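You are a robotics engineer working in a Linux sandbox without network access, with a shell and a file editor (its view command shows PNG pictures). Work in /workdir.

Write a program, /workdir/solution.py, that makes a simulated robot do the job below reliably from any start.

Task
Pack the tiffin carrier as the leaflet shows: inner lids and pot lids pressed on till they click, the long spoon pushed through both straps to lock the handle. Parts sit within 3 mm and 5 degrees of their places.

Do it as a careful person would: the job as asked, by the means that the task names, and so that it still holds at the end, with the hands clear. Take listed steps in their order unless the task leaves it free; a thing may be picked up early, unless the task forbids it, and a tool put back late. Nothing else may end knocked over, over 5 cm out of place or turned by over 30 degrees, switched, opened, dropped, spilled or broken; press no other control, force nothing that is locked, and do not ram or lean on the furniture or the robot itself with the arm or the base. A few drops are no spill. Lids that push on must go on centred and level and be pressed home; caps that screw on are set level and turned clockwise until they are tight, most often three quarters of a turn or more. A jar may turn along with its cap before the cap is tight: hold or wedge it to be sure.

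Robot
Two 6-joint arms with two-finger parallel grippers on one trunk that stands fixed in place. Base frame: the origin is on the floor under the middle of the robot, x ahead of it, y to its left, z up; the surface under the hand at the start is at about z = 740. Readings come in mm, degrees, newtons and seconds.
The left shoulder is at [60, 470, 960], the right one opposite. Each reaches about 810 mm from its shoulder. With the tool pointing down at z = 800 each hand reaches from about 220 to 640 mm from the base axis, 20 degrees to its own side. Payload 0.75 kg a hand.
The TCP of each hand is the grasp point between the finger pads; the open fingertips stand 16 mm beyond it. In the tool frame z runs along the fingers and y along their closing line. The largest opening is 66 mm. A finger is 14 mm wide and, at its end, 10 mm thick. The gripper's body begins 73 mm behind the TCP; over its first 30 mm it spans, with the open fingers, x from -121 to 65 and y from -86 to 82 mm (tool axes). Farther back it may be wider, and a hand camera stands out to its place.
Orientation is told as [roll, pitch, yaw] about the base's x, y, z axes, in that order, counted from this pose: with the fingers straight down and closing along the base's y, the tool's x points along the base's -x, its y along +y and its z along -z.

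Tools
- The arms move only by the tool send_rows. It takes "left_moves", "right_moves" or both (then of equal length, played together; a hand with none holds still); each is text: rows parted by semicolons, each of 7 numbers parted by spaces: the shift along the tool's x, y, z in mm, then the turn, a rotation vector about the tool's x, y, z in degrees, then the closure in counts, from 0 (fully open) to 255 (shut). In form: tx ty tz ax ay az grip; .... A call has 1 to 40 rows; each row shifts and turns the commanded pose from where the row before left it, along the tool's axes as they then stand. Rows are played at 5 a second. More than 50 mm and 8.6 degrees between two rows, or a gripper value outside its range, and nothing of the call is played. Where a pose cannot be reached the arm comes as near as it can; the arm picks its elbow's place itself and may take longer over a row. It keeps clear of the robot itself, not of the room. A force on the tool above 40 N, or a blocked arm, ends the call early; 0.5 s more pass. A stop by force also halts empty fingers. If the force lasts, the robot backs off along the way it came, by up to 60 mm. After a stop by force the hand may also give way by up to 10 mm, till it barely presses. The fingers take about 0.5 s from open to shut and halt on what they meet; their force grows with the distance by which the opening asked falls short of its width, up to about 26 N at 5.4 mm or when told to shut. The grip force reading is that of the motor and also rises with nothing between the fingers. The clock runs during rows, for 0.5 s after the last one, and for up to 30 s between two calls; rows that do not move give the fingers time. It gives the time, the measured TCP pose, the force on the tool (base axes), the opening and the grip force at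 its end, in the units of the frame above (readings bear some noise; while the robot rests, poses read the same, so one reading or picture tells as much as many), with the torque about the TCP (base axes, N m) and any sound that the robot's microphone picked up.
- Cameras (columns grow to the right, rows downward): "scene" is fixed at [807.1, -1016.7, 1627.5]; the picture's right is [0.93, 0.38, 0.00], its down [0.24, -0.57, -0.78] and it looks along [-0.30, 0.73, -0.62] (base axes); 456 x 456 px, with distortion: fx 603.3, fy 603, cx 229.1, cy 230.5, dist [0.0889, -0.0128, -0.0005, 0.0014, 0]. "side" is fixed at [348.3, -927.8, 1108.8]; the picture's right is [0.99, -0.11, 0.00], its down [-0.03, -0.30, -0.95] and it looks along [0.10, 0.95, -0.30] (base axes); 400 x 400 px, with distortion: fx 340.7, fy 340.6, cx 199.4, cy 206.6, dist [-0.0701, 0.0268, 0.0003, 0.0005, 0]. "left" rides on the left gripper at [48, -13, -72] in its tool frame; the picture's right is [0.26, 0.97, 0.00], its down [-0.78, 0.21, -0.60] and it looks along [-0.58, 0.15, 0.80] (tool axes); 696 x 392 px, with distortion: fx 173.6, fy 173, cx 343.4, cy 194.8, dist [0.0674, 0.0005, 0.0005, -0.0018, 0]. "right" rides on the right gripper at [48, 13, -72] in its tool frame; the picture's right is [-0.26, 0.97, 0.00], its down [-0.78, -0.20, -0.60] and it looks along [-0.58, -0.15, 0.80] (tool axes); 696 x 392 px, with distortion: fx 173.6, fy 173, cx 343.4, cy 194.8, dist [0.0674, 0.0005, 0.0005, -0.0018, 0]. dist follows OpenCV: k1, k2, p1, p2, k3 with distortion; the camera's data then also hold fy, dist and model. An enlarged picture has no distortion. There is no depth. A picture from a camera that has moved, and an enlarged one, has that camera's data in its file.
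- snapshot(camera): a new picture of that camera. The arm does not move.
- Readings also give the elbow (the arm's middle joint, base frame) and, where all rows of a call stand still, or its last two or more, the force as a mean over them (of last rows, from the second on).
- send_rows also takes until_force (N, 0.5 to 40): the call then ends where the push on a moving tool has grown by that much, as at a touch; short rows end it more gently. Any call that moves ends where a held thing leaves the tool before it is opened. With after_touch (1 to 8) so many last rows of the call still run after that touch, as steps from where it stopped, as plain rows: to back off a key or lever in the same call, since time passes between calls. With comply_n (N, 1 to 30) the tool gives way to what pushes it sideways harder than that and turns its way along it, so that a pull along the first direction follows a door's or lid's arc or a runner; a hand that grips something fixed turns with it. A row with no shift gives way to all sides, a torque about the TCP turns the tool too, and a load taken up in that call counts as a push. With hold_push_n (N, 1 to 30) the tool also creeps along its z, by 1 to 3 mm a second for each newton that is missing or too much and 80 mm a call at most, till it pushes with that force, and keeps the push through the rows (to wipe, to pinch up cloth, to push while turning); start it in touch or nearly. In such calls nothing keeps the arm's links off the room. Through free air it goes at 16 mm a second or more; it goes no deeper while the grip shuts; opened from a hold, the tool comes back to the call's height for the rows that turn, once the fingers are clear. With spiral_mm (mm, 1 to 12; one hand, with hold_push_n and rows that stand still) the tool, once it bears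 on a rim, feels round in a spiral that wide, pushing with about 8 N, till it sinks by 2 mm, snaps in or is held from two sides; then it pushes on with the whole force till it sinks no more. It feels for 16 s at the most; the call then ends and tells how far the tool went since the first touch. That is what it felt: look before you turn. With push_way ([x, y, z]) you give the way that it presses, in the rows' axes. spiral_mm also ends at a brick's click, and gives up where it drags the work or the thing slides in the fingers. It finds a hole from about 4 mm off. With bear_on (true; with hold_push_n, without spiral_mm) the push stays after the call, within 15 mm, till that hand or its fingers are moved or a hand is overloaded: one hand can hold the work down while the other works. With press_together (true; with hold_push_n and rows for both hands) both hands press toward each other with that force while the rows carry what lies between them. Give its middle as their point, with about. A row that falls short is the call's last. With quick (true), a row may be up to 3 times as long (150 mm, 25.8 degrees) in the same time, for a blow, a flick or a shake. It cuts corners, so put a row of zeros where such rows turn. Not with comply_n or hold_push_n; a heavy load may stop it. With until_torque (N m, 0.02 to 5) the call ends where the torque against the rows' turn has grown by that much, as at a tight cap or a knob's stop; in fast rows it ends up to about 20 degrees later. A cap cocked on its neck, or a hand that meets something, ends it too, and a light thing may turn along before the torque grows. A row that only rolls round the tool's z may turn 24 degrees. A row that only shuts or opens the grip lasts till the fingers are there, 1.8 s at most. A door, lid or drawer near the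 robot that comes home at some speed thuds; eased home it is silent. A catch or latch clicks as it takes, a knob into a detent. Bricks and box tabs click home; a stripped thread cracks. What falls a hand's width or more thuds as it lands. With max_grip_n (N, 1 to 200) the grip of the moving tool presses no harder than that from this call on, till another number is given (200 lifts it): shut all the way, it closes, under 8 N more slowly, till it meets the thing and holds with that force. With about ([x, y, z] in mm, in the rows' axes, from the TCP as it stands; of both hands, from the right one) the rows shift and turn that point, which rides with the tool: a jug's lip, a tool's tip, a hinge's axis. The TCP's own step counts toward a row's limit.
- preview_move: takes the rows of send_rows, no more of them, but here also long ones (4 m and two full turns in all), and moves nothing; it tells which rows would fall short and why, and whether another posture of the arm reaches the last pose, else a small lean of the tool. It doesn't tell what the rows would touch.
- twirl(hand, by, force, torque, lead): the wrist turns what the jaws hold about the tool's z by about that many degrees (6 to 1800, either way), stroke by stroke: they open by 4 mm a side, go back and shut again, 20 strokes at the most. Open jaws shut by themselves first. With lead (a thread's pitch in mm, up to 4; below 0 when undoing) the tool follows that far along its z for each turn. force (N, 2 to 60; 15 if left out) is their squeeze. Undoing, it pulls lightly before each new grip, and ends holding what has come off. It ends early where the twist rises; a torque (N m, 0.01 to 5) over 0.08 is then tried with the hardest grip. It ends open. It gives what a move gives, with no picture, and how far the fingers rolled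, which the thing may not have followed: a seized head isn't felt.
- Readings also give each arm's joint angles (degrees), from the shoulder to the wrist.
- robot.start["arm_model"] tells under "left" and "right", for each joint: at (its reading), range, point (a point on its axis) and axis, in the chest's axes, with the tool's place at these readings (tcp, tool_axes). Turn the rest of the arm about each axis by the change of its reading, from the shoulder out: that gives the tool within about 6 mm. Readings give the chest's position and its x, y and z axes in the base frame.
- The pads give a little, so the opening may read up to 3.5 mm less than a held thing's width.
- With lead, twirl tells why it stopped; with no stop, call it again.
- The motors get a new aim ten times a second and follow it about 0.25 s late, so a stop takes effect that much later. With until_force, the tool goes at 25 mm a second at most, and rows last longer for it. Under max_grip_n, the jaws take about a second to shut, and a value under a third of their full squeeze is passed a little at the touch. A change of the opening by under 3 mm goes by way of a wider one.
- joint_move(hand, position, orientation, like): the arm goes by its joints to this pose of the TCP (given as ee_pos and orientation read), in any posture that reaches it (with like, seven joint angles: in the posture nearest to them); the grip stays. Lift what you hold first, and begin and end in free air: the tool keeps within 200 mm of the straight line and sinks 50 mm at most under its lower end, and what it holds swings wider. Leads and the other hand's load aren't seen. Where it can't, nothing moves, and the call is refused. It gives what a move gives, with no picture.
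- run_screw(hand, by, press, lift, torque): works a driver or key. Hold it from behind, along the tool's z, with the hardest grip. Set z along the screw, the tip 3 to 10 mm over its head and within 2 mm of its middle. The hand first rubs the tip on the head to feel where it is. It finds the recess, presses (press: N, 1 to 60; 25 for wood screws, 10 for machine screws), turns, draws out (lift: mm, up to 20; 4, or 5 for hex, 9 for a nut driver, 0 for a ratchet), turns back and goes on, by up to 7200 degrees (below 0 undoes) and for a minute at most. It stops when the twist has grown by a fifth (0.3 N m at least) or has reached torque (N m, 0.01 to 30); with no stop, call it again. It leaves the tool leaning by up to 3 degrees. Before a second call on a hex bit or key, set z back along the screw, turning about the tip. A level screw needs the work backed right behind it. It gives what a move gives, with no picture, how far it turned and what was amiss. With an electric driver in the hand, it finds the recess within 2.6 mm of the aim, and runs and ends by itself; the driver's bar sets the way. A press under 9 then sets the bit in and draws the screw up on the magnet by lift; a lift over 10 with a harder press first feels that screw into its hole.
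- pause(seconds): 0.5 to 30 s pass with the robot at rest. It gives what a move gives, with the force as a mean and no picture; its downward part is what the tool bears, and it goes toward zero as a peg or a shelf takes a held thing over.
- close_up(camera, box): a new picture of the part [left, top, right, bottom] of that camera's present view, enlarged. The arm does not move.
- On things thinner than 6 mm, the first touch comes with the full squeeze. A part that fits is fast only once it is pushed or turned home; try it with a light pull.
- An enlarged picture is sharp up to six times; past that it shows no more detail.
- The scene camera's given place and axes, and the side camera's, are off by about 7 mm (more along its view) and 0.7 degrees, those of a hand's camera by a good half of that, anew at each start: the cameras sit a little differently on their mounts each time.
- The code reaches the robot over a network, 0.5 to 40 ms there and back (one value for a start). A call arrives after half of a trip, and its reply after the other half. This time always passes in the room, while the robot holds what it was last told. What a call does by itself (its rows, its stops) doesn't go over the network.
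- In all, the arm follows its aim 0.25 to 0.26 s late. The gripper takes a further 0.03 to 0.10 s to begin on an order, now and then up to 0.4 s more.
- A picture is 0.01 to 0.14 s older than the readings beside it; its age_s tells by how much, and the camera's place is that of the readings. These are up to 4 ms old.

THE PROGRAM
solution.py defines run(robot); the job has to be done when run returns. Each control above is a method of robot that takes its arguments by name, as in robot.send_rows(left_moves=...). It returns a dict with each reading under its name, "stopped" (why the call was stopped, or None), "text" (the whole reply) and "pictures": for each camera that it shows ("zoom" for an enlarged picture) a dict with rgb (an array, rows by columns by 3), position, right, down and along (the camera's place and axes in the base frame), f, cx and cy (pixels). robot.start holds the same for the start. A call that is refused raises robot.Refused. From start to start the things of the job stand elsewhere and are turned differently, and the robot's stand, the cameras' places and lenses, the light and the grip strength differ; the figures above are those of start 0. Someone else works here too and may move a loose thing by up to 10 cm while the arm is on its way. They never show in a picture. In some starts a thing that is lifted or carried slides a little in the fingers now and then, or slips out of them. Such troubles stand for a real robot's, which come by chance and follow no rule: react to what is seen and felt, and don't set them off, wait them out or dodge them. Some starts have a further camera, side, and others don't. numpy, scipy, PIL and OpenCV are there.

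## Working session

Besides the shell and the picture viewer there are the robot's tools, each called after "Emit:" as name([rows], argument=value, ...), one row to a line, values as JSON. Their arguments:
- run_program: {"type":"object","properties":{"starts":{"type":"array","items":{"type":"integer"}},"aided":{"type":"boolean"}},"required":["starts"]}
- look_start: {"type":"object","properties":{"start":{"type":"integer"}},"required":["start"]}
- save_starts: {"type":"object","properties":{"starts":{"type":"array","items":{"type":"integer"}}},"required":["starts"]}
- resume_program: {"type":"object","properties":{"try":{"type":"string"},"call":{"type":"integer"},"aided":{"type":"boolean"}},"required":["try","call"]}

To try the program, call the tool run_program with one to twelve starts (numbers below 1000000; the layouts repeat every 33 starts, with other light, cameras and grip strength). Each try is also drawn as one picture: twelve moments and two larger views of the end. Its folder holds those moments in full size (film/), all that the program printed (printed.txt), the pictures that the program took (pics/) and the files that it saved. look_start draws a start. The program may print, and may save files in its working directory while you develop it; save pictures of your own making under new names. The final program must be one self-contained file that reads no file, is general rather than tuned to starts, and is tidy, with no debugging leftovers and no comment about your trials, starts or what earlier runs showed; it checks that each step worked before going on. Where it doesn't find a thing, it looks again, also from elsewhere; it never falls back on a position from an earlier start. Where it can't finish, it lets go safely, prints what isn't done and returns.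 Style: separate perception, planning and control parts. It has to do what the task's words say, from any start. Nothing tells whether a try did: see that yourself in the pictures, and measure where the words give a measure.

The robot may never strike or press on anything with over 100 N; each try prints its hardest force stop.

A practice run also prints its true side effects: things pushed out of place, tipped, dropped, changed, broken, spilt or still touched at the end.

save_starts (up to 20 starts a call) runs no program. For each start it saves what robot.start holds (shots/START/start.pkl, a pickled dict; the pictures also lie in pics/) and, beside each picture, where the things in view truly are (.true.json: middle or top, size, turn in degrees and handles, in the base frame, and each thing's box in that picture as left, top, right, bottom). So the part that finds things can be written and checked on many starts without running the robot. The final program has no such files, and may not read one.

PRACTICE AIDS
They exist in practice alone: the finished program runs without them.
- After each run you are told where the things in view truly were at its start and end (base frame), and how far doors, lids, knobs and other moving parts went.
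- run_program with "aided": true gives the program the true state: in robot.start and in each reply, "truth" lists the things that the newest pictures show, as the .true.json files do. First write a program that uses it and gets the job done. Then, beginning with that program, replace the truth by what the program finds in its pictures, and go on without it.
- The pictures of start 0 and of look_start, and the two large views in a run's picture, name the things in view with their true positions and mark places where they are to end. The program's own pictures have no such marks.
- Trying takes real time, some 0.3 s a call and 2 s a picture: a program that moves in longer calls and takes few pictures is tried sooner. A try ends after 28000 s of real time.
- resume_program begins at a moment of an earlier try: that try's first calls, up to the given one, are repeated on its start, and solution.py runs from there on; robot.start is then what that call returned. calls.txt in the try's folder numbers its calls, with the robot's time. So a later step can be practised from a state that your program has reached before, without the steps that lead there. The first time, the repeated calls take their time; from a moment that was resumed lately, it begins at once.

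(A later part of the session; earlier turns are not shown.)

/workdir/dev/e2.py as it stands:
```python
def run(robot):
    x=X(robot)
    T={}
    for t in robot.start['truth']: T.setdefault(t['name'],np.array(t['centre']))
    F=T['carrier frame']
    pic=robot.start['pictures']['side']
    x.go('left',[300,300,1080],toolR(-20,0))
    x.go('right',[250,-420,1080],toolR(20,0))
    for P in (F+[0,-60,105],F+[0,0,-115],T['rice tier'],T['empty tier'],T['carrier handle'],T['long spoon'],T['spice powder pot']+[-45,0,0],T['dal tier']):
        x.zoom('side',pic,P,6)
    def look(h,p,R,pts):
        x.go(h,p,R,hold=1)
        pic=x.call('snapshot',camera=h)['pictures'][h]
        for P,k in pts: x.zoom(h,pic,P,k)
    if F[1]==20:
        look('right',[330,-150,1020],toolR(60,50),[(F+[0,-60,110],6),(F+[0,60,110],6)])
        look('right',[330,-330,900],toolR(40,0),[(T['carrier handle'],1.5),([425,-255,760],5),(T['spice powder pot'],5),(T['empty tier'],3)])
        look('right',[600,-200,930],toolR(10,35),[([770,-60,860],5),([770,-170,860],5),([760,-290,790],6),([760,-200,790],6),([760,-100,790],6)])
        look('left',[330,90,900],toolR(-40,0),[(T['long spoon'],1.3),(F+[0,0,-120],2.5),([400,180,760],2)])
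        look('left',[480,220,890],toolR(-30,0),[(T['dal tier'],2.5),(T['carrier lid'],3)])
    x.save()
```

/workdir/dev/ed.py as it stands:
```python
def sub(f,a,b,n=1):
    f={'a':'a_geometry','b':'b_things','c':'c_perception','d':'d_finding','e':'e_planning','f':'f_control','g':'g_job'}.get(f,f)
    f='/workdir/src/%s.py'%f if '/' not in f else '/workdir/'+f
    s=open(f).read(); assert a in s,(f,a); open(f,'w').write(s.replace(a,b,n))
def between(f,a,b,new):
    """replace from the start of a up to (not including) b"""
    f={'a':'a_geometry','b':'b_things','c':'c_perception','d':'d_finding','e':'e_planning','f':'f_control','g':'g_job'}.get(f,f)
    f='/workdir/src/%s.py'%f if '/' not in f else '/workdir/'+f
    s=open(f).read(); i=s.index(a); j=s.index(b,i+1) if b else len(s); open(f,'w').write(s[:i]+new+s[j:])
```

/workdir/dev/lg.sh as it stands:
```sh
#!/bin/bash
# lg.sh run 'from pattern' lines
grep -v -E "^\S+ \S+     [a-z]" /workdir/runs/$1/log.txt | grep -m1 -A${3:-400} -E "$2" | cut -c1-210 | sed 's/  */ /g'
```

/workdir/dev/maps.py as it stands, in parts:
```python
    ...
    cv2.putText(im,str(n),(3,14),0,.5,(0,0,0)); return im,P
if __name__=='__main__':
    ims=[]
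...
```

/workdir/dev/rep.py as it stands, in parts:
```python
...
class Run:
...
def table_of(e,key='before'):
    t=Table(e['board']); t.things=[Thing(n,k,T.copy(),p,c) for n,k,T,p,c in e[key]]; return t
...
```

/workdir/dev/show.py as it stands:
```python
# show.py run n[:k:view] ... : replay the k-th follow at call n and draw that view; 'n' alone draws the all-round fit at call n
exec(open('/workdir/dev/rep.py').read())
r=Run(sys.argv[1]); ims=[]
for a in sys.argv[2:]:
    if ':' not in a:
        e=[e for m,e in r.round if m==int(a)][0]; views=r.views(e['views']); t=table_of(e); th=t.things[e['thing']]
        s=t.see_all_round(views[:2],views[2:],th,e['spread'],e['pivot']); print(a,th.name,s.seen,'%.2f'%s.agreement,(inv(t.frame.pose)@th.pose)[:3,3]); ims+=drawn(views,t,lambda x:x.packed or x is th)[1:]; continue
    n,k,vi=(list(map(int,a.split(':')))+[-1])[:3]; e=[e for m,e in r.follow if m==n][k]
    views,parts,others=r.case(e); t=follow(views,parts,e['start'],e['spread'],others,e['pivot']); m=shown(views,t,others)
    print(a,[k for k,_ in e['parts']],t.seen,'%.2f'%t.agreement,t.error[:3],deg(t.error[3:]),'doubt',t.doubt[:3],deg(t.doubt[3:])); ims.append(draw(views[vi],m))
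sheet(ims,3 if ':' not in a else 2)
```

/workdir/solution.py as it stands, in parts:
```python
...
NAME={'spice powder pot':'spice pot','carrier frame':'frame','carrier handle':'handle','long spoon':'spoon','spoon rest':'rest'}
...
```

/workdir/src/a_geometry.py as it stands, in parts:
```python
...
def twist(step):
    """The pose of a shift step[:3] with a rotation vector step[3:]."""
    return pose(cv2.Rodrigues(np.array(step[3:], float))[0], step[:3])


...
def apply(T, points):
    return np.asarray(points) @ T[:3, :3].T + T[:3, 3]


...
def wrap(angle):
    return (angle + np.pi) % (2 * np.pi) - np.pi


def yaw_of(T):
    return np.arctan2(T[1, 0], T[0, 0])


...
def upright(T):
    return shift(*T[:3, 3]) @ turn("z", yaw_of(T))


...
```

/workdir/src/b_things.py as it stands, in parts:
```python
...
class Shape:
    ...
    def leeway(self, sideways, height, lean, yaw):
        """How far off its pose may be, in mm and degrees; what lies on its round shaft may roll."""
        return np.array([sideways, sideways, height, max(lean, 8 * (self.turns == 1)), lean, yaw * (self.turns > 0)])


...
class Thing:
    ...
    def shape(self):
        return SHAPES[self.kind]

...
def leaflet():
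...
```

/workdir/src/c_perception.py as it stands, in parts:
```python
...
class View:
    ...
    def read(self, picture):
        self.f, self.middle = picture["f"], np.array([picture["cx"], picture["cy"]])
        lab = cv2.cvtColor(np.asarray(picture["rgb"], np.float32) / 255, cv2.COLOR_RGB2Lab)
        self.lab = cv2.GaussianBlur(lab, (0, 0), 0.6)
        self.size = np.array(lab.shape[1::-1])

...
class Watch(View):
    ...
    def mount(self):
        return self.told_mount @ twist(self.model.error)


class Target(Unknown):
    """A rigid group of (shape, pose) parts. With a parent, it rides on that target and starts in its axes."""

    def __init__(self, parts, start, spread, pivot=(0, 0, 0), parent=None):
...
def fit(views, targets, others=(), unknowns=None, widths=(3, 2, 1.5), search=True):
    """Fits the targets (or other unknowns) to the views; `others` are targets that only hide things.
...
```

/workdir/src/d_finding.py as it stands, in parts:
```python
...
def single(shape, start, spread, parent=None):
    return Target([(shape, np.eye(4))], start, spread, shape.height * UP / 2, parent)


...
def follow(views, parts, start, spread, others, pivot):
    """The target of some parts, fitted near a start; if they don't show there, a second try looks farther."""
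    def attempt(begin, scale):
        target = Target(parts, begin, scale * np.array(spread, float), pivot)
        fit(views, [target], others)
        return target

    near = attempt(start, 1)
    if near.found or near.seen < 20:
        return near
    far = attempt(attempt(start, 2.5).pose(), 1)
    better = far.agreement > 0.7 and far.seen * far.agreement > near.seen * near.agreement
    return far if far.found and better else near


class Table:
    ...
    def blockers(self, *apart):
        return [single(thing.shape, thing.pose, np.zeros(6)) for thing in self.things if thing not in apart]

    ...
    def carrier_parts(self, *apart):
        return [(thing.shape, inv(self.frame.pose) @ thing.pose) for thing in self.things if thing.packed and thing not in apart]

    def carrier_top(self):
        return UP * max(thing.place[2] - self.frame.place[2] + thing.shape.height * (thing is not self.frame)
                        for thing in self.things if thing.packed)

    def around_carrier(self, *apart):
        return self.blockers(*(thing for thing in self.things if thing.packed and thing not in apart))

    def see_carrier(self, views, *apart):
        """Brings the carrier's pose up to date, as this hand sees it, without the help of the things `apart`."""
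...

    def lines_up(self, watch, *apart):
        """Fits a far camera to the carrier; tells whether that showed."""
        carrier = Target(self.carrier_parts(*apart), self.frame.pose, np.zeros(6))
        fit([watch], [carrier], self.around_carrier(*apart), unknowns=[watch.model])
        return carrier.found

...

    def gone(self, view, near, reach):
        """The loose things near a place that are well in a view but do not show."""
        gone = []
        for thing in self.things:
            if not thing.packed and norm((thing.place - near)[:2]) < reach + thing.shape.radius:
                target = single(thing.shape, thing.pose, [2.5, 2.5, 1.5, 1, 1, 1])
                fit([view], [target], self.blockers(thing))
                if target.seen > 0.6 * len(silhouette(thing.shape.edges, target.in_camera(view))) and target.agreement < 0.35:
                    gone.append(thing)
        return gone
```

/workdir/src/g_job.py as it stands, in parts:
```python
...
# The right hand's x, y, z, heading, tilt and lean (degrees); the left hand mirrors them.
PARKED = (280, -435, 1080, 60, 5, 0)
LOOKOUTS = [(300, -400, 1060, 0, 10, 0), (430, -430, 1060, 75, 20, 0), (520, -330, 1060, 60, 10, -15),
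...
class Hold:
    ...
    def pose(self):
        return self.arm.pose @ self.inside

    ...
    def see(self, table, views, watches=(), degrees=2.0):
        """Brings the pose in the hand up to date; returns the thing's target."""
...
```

```bash
cd /workdir; python3 dev/show.py 025_start16 216 345 642
```

```text
216 rasam tier 369 0.84 [  0.9  -0.1 103.5]
345 cashew pot 282 0.94 [ 27.2   0.5 156. ]
642 handle 434 0.71 [  1.4  -1.6 227.5]
```

View /tmp/m.png

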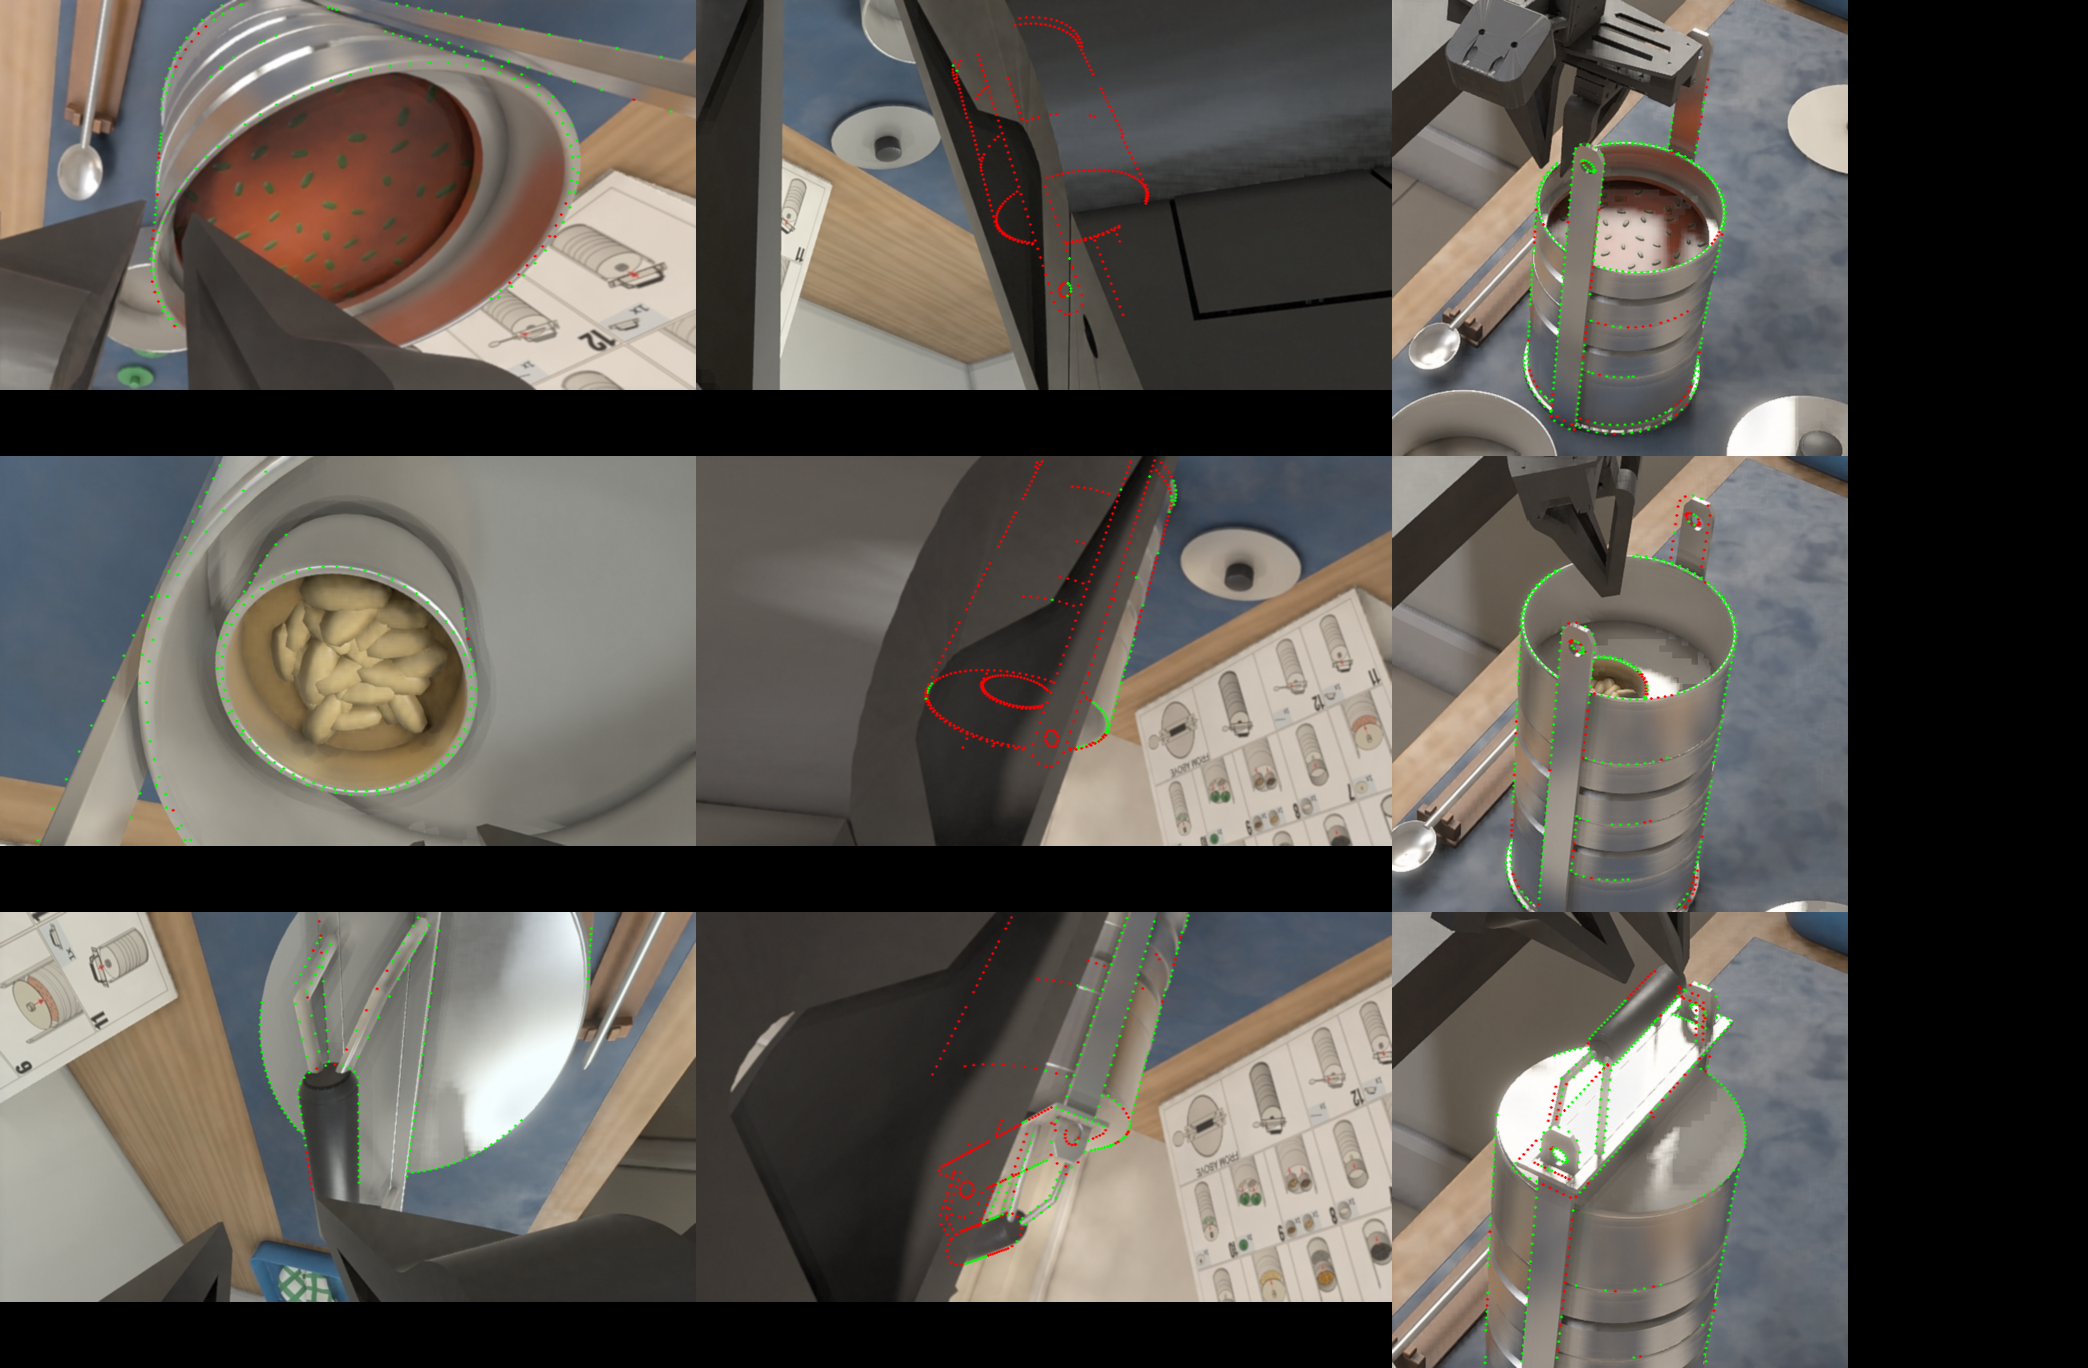

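```bash
cd /workdir; dev/lg.sh 025_start0 'pick spoon' 60 | grep -v glide | cut -c1-200 | sed 's/hand(/h(/'; dev/lg.sh 025_start16 'pick spoon' 60 | grep -v glide | cut -c1-200
```

```text
[701 998] == pick spoon right rating 18 tilt 41 heading 80>89 
[714 1019] grasp: seen-survey (-0.6 -0.4 3.6) tool err (-1.1 -0.7 0.2) width 28.2 134/91 268/92
[717 1022] lifted h(0.1 -1.5 -0.2)(2.4 -0.1 0.6) lean 8.5/11 w 28.2 72/93
[717 1022] route 42 high 20
[720 1027] align (-11.6 -175.4 6.6) ERR(-10.8 -0.4 1.6) h(1.4 -8.5 0.7)(0.0 0.0 5.9) lean 1.2/2 fr (416.7 13.1 753.1) 0.3 -90.5 88/76 338/68
[726 1030] align* (5.9 -153.5 0.3) ERR(-3.4 2.5 2.3) h(-0.8 7.7 0.4)(0.1 0.9 -4.0) lean 0.7/2 fr (416.7 12.9 753.0) 0.2 -90.7 84/61 250/62 W2 W5 FAIL270/57 =276/68
[736 1039] align* (-10.7 -129.7 3.0) ERR(-13.5 10.3 2.0) h(1.1 -8.8 3.2)(1.2 2.0 5.2) lean 1.9/3 fr (419.6 13.1 753.2) 0.3 -89.5 86/76 FAIL294/50 WFAIL10 WFAIL19 86/74 =86/72
[742 1044] align* (-3.2 -156.4 1.4) ERR(-3.8 2.6 1.4) h(-0.8 9.7 -2.9)(-0.4 -1.4 -5.6) lean 1.4/2 fr (418.2 14.6 753.1) 0.2 -88.9 86/70 313/66 W3 W6 297/62 =299/65
[752 1053] align* (1.5 -128.5 1.7) ERR(-2.0 11.6 1.7) h(-1.2 1.3 1.6)(0.2 1.6 -0.7) lean 1.6/4 fr (421.0 15.0 752.4) 0.4 -88.6 146/62 FAIL315/50 WFAIL9 WFAIL19 146/63 =143/63
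[758 1060] align* (3.4 -14.0 2.7) ERR(2.4 2.1 1.7) h(-0.0 7.2 5.4)(-3.8 4.1 -5.5) lean 5.0/3 fr (420.9 -2.9 753.9) 0.3 -92.7 126/68 379/65 WFAIL7 WFAIL8 172/68 =170/66
[768 1068] align* (-3.7 -15.4 2.6) ERR(-4.2 -0.4 3.6) h(2.3 -6.3 4.2)(-0.6 2.0 4.0) lean 1.2/2 fr (420.3 -1.8 754.7) 1.0 -94.0 118/83 464/71 W4 W4 218/68 =222/63
[774 1073] align* (-5.6 -35.6 1.0) ERR(-2.9 0.4 1.0) h(0.4 1.4 -4.6)(1.3 -3.3 -0.6) lean 1.5/1 fr (420.4 -2.3 753.1) 0.4 -93.3 129/72 510/72 W4 W4 265/66 =259/70
[784 1082] align* (-1.6 -4.5 1.6) ERR(-2.8 1.5 3.6) h(0.4 0.0 2.4)(4.4 2.0 0.2) lean 4.7/5 fr (420.6 -2.0 753.1) 0.2 -93.2 116/85 390/77 W3 W5 227/68 =226/74
[792 1090] inspect False stack 2,1 2,1 1,1 1,0 | (-1.9 -3.8 -0.5) 9.9 TRUE(-1.0 1.2 -3.0) tilt 11 frame (418.0 4.0) -93.0 736/66 W4 W1 358/72 =360/71
[792 1090] == pick spoon right rating 32 tilt 8 heading 88>87 again
[800 1102] inspect True stack 2,1 2,1 1,1 1,0 | (-1.3 -0.5 -2.7) 11.8 TRUE(-1.0 1.2 -3.0) tilt 11 frame (418.0 4.0) -93.0 473/69 698/69 W4 W1 223/81 =207/81
[802 1110] end cpu 286
[642 965] == pick spoon right rating 19 tilt 40 heading 82>90 
[655 982] grasp: seen-survey (0.5 0.8 3.2) tool err (-0.4 -0.6 0.6) width 27.3 136/95 270/95
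[658 985] lifted hand(-0.3 0.2 -0.2)(0.9 0.0 0.1) lean 10.3/11 w 27.3 121/90
[658 985] route 41 high 19
[661 991] align (-3.3 -174.5 4.4) ERR(-1.6 2.5 2.4) hand(-0.3 0.1 -0.3)(-0.3 -0.0 0.0) lean 0.9/2 fr (413.0 17.7 751.9) 0.1 -90.8 244/81 631/65
[667 993] align* (-1.6 -154.1 -2.8) ERR(-1.9 2.9 -0.8) hand(-1.1 0.1 -1.0)(-0.1 -0.2 0.0) lean 0.7/1 fr (413.2 18.3 752.5) 0.1 -90.9 245/84 641/65 WFAIL3 W4 328/87 =337/87
[677 1000] align* (-0.7 -130.0 0.2) ERR(-1.0 1.1 1.2) hand(0.5 -0.0 -0.5)(0.5 -0.6 -0.1) lean 0.7/1 fr (412.9 18.9 752.0) 0.3 -90.7 219/87 656/68 WFAIL4 WFAIL4 221/87 =221/86
[683 1007] align* (-0.7 -33.2 0.4) ERR(-0.9 0.8 1.4) hand(0.0 -0.1 0.9)(-1.0 0.4 0.0) lean 1.0/1 fr (412.8 19.8 752.1) 0.2 -90.5 128/78 553/78 WFAIL3 W4 175/84 =176/82
[693 1014] align* (3.0 -6.2 0.9) ERR(1.8 0.8 2.9) hand(-0.2 2.3 1.1)(-0.5 0.9 -1.6) lean 0.8/0 fr (413.0 20.8 752.4) 0.2 -90.3 116/71 464/76 WFAIL2 W4 162/69 =164/71
[699 1019] align* (-1.2 -31.2 -0.3) ERR(-1.4 1.8 1.7) hand(-0.3 -2.5 -1.5)(-0.6 -1.0 1.7) lean 1.2/0 fr (413.0 19.6 752.4) 0.1 -90.5 124/79 570/76 WFAIL1 W4 172/84 =175/82
[709 1026] align* (2.2 -6.3 0.1) ERR(1.0 1.7 3.1) hand(-0.1 2.1 1.5)(-1.5 0.9 -1.6) lean 1.6/1 fr (412.9 20.7 752.4) 0.1 -90.4 110/63 457/80 WFAIL1 W4 153/80 =153/76
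[717 1034] inspect True stack 1,-2 0,-1 0,0 1,-3 | (0.7 -0.7 1.2) 9.0 TRUE(3.0 0.4 -3.0) tilt 11 frame (414.0 20.0) -90.0 688/78 WFAIL3 W3 234/76 =228/79
[718 1040] end cpu 286
```

```bash
cd /workdir; sed -i 's/^sheet(ims,3 if .*/sheet(ims,3 if ":" not in a else 2,scale=.8 if ":" not in a else 1)/' dev/show.py; python3 dev/show.py 025_start0 726 742 768
```

```text
726 spoon 271 0.62 [178.8  -1.8 242.2]
742 spoon 299 0.65 [178.1  -5.8 237.4]
768 spoon 222 0.64 [ 37.3  -2.5 238.8]
```

View /tmp/m.png

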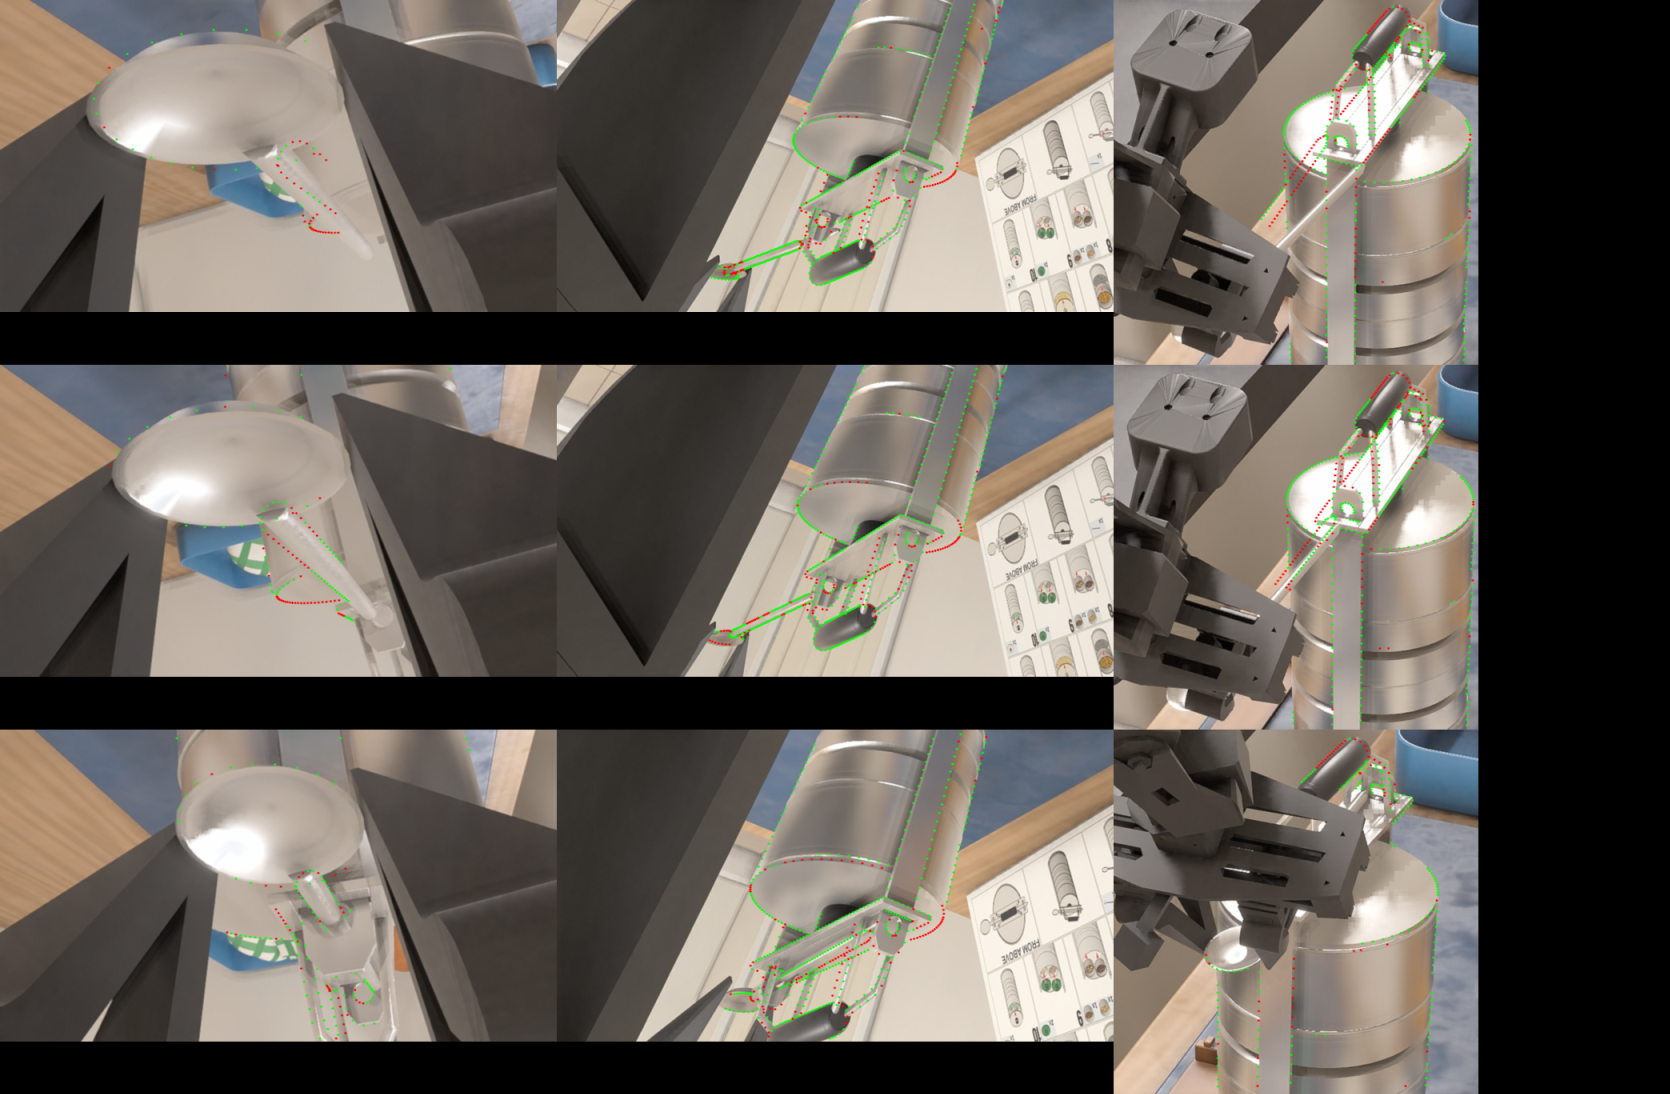

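```bash
cd /workdir; cat > /tmp/e4.py <<'E'
exec(open('/workdir/dev/ed.py').read())
sub('d','better = far.agreement > 0.7 and far.seen * far.agreement > near.seen * near.agreement','better = far.agreement > 0.7 and far.seen * far.agreement > 1.25 * near.seen * near.agreement')
between('d','    def lines_up','    def gone','''    def fit_parts(self, views, apart, along=(), search=True):
        """Fits the frame and the stray of each packed thing from it, `along` with other targets and cameras' models."""
        frame = Target([(self.frame.shape, np.eye(4))], self.frame.pose, [1.5, 1.5, 1, 0.2, 0.2, 1.5], self.carrier_top())
        parts = {thing: single(thing.shape, inv(frame.start) @ thing.pose, thing.shape.leeway(1, 0, thing.kind == "handle", 1), frame)
                 for thing in self.things if thing.packed and thing not in (self.frame, apart)}
        unknowns = [frame, *parts.values(), *along]
        targets = [unknown for unknown in unknowns if isinstance(unknown, Target)]
        fit(views, targets, self.blockers(self.frame, *parts, *[apart] * bool(along)), unknowns, (2.5, 1.5), search)
        for thing, target in {self.frame: frame, **parts}.items():
            thing.pose = target.pose()

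    def lines_up(self, watch, apart):
        """Fits a far camera to the carrier, and the carrier's parts to its picture; tells whether the carrier showed."""
        carrier = Target(self.carrier_parts(apart), self.frame.pose, np.zeros(6))
        fit([watch], [carrier], self.around_carrier(apart), [watch.model], (3, 1.5))
        if carrier.seen > 150 and carrier.agreement > 0.5:
            self.fit_parts([watch], apart)
            return True
        return False

    def see_all_round(self, views, watches, thing, spread, pivot=None):
        """Fits the carrier and a thing at hand to a hand's views and the watches together; returns the thing's target."""
        watches = [watch for watch in watches if self.lines_up(watch, thing)]
        before = self.frame.pose
        self.see_carrier(views, thing)
        for watch in watches:
            watch.move(self.frame.pose @ inv(before))
        subject = self.see([*views, *watches], thing, spread, pivot)
        if subject.found:
            self.fit_parts([*views, *watches], thing, [subject, *(watch.model for watch in watches)], search=False)
            thing.pose = subject.pose()
        return subject

''')
sub('c','''        return self.told_mount @ twist(self.model.error)
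''','''        return self.told_mount @ twist(self.model.error)

    def move(self, change):
        """Moves the camera along with what it was fitted to."""
        self.told_mount = inv(self.working) @ change @ self.working @ self.told_mount
''')
sub('g','PARKED = (280, -435, 1080, 60, 5, 0)','PARKED = (300, -370, 1150, 65, 48, 0)')
E
python3 /tmp/e4.py; cat > dev/ev.py <<'E'
# ev.py runs... : replay the all-round fits and compare with the truth
exec(open('/workdir/dev/rep.py').read())
import warnings; warnings.simplefilter('ignore')
STEP={s.name:s for s in leaflet()}
def true_rel(tr,th):
    c=[t for t in tr if NAME.get(t['name'],t['name']) in (th.name,th.kind)]; f=[t for t in tr if t['name']=='carrier frame']
    if not c or not f: return None
    t=min(c,key=lambda t:norm(np.array(t['centre'])-th.place)); return np.array(t['centre'])-[*f[0]['centre'][:2],750],f[0]['yaw'],t['yaw']
def err(t,th,tr):
    x=true_rel(tr,th)
    if x is None: return np.full(4,np.nan)
    F=t.frame.pose; mid=apply(th.pose,[0,0,-1.5 if th.kind=='spoon' else th.shape.height/2]); e=apply(inv(F),mid)-upright(F)[:3,:3].T@x[0]
    return np.r_[e,deg(wrap(2*(yaw_of(th.pose)-yaw_of(F)-rad(x[2]-x[1])))/2) if th.shape.turns else deg(wrap(2*(yaw_of(F)-rad(x[1])))/2)]
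def replay(r,n,e,use=(0,1)):
    views=r.views(e['views']); t=table_of(e); th=t.things[e['thing']]; tr=sum((v.truth or [] for v in views),[]); t0=time.time()
    row=dict(run=r.name,n=n,step=e['step'],what='look' if th.packed else 'hover',logged=err(table_of(e,'after'),table_of(e,'after').things[e['thing']],tr))
    s=t.see_all_round(views[:2],[views[2+k] for k in use],th,e['spread'],e['pivot']); row.update(new=err(t,th,tr),ag=s.agreement,time=time.time()-t0,tiers=[err(t,x,tr) for x in t.things if x.packed and x.kind=='tier']); return row
def table(rows):
  for what in('hover','look'):
    for st in STEP:
        R=[x for x in rows if x['what']==what and x['step']==st]
        if R:
            T=[x['tiers'][-1][:2] for x in R if x['tiers']] or [[0,0]]
            print(what,st[:12].ljust(12),len(R),*['%s %s max %s'%(k[:3],np.nanmean([x[k] for x in R],0),np.nanmax(np.abs([x[k] for x in R]),0)) for k in('logged','new')],'top',np.nanmean(T,0),np.nanmax(np.abs(T),0),'%.1fs'%np.mean([x['time'] for x in R]))
if __name__=='__main__':
  from multiprocessing import Pool
  def job(name): r=Run(name); return [replay(r,n,e) for n,e in r.round]
  rows=sum(Pool(2).map(job,sys.argv[1:]),[]); pickle.dump(rows,open('/tmp/ev.pkl','wb')); table(rows)
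E
export OMP_NUM_THREADS=1 OPENBLAS_NUM_THREADS=1; time python3 dev/ev.py 025_start{0,4,10,16} | sed 's/  */ /g'
```

```text
hover rice tier 4 log [ 0.2 0.2 0.3 -0.4] max [0.4 0.5 0.6 0.7] new [ 0.2 0.2 0.2 -0.2] max [0.4 0.5 0.7 0.9] top [0. 0.] [0 0] 1.2s
hover dal tier 4 log [-0. 0. 0.7 -0.3] max [0.4 0.5 1. 0.8] new [-0. 0.1 0.8 -0.1] max [0.5 0.5 1.1 0.5] top [-0. 0.4] [0.4 0.9] 1.2s
hover dal tier's i 4 log [-0.9 0.1 1.4 -0.3] max [1.7 0.9 2.4 0.7] new [-1. 0. 1.4 -0.1] max [1.9 0.9 2.4 0.6] top [0.6 0.4] [1.8 0.7] 1.3s
hover rasam tier 4 log [ 0.1 0. 1.1 -0.4] max [0.9 0.6 1.4 0.9] new [ 0.2 0.1 1.2 -0.7] max [1. 0.7 1.5 1. ] top [0.3 0.6] [1.2 1.3] 1.6s
hover rasam tier's 4 log [-0.3 -0.2 1. -0.4] max [1.2 0.5 1.2 0.9] new [-0.9 -0.7 1. -0.7] max [1.5 1. 1.2 4. ] top [0.6 0.8] [1.4 1.3] 1.5s
hover empty tier 4 log [-0. -0.1 0.6 -0.4] max [0.4 0.9 1.2 1.5] new [-0.1 0. 0.9 -0.4] max [0.5 0.8 1.6 1. ] top [1.2 0.3] [2.4 1. ] 1.5s
hover cashew pot 4 log [-0.5 1.1 0.2 1. ] max [1.2 2.6 1.1 3.5] new [-0.7 0.6 0.3 0.2] max [1.5 1.9 1.1 1.4] top [-0.7 0.1] [1.3 1.6] 1.6s
hover spice pot 5 log [-0.1 0.5 0. -0.2] max [0.6 1.4 0.4 1.2] new [-0.4 0.1 0.1 -0.1] max [0.8 0.5 0.7 1.6] top [-0.6 0. ] [1.2 0.9] 1.7s
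hover cashew pot's 4 log [-0.6 0.1 1.6 -0.3] max [1.1 0.7 2. 0.9] new [-0.6 -0. 1.4 -0.6] max [1.3 0.7 2.1 0.9] top [-0.5 -0.2] [1.2 0.4] 2.0s
hover spice pot's 6 log [-1. 0.4 1.2 -0.4] max [1.7 1.3 3.6 0.9] new [-1.3 0.4 1.1 -0.6] max [1.9 1.5 3.9 2.5] top [-0.6 -0.2] [1.3 0.3] 2.3s
hover carrier lid 4 log [ 0.2 0.5 1.1 -0.4] max [0.6 1.1 2. 0.9] new [ 0.2 0.5 1.2 -0.5] max [0.7 1. 1.9 1.4] top [-0.5 0.2] [1.3 0.3] 2.3s
hover handle 4 log [ 0.2 0.2 -0.2 0.4] max [2.5 1.7 0.6 0.7] new [ 0.3 0.4 -0.2 0.4] max [2.9 1.9 0.6 0.6] top [0.1 0.3] [1.3 0.7] 2.9s
hover spoon 24 log [-1.8 -1.6 0.4 1. ] max [11.8 13.1 3.4 8.8] new [-1.4 -1.6 0.3 1. ] max [12.1 11.4 3.4 6.4] top [-0.1 -0.2] [3.3 1. ] 3.0s
look rice tier 4 log [-0.2 0.2 0.4 -0.3] max [0.9 0.7 0.7 0.8] new [-0.2 0.3 0.4 -0.3] max [0.9 0.8 0.7 0.9] top [-0.2 0.3] [0.9 0.8] 1.1s
look dal tier 4 log [ 0. 0.5 0.4 -0.4] max [0.3 1. 1.4 0.8] new [ 0.1 0.5 0.5 -0.5] max [0.2 1. 1.7 0.9] top [0.3 0.4] [1. 0.7] 1.2s
look dal tier's i 4 log [-0.4 0.3 0.3 -0.5] max [1.2 1. 0.5 0.9] new [-0.5 0. 0.3 -0.3] max [1.3 1. 0.6 1. ] top [0.4 0.7] [1.2 1.3] 1.3s
look rasam tier 4 log [ 0.1 0.7 1.1 -0.5] max [0.8 0.9 1.5 0.7] new [ 0.2 0.7 1.1 -0.7] max [0.8 1. 1.6 1.1] top [0.3 0.5] [1.3 1.2] 1.4s
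look rasam tier's 4 log [-0.7 0.4 0.5 -0.2] max [1.7 1.1 0.6 0.8] new [-1.3 0. 0.5 -0.5] max [2.1 0.6 0.6 1.9] top [0.6 0.8] [1.4 1.2] 1.7s
look empty tier 4 log [ 0.2 0.2 1. -0.6] max [0.4 0.9 1.7 0.9] new [ 0.2 0.2 0.9 -0.3] max [0.5 0.9 1.6 0.5] top [0.2 0.2] [0.5 0.9] 1.6s
look cashew pot 4 log [-0.6 0.5 0.5 0.1] max [0.9 1.1 0.6 1.3] new [-0.8 0.6 0.5 0.9] max [1.4 1.2 0.6 3.3] top [-0.7 0.3] [1.3 1.4] 1.7s
look spice pot 6 log [-0.5 0.1 0.6 -0.4] max [0.9 0.7 0.7 1. ] new [-0.6 -0.1 0.6 0. ] max [1.1 0.7 0.7 1. ] top [-0.5 -0.2] [1.4 0.6] 2.0s
look cashew pot's 5 log [-0.4 -0.2 0.5 -0.5] max [1.5 0.4 0.6 0.9] new [-0.3 -0.1 0.5 -0.5] max [1.5 0.5 0.6 0.8] top [-0.3 -0.2] [1.4 0.5] 1.9s
look spice pot's 9 log [-0.5 0.1 0.5 -0.5] max [1.4 0.7 0.6 1. ] new [-0.6 0.1 0.5 -0.4] max [1.6 0.5 0.7 0.9] top [-0.7 -0.1] [1.6 0.3] 2.1s
look carrier lid 4 log [ 0.2 0.3 0.6 -0.6] max [0.7 0.4 1.4 0.9] new [ 0.4 0.4 0.4 -0.9] max [0.9 0.5 1.3 1.2] top [-0.3 0.1] [0.6 0.5] 2.5s
look handle 4 log [-0.1 -0.1 -1.3 0.1] max [3.9 0.9 3.3 0.6] new [-0.1 -0.1 -1.2 0.1] max [4.3 1.1 3.2 0.7] top [-0.3 0.1] [0.7 0.4] 2.8s
look spoon 5 log [-1. -1.8 1.7 0.9] max [2.3 4.7 3.2 2.7] new [-1. -1.1 0.5 0.7] max [2.1 1.5 3.4 1. ] top [-0.7 -0.1] [1.2 0.3] 3.4s
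real	2m35.133s
user	4m41.726s
sys	0m8.396s
```

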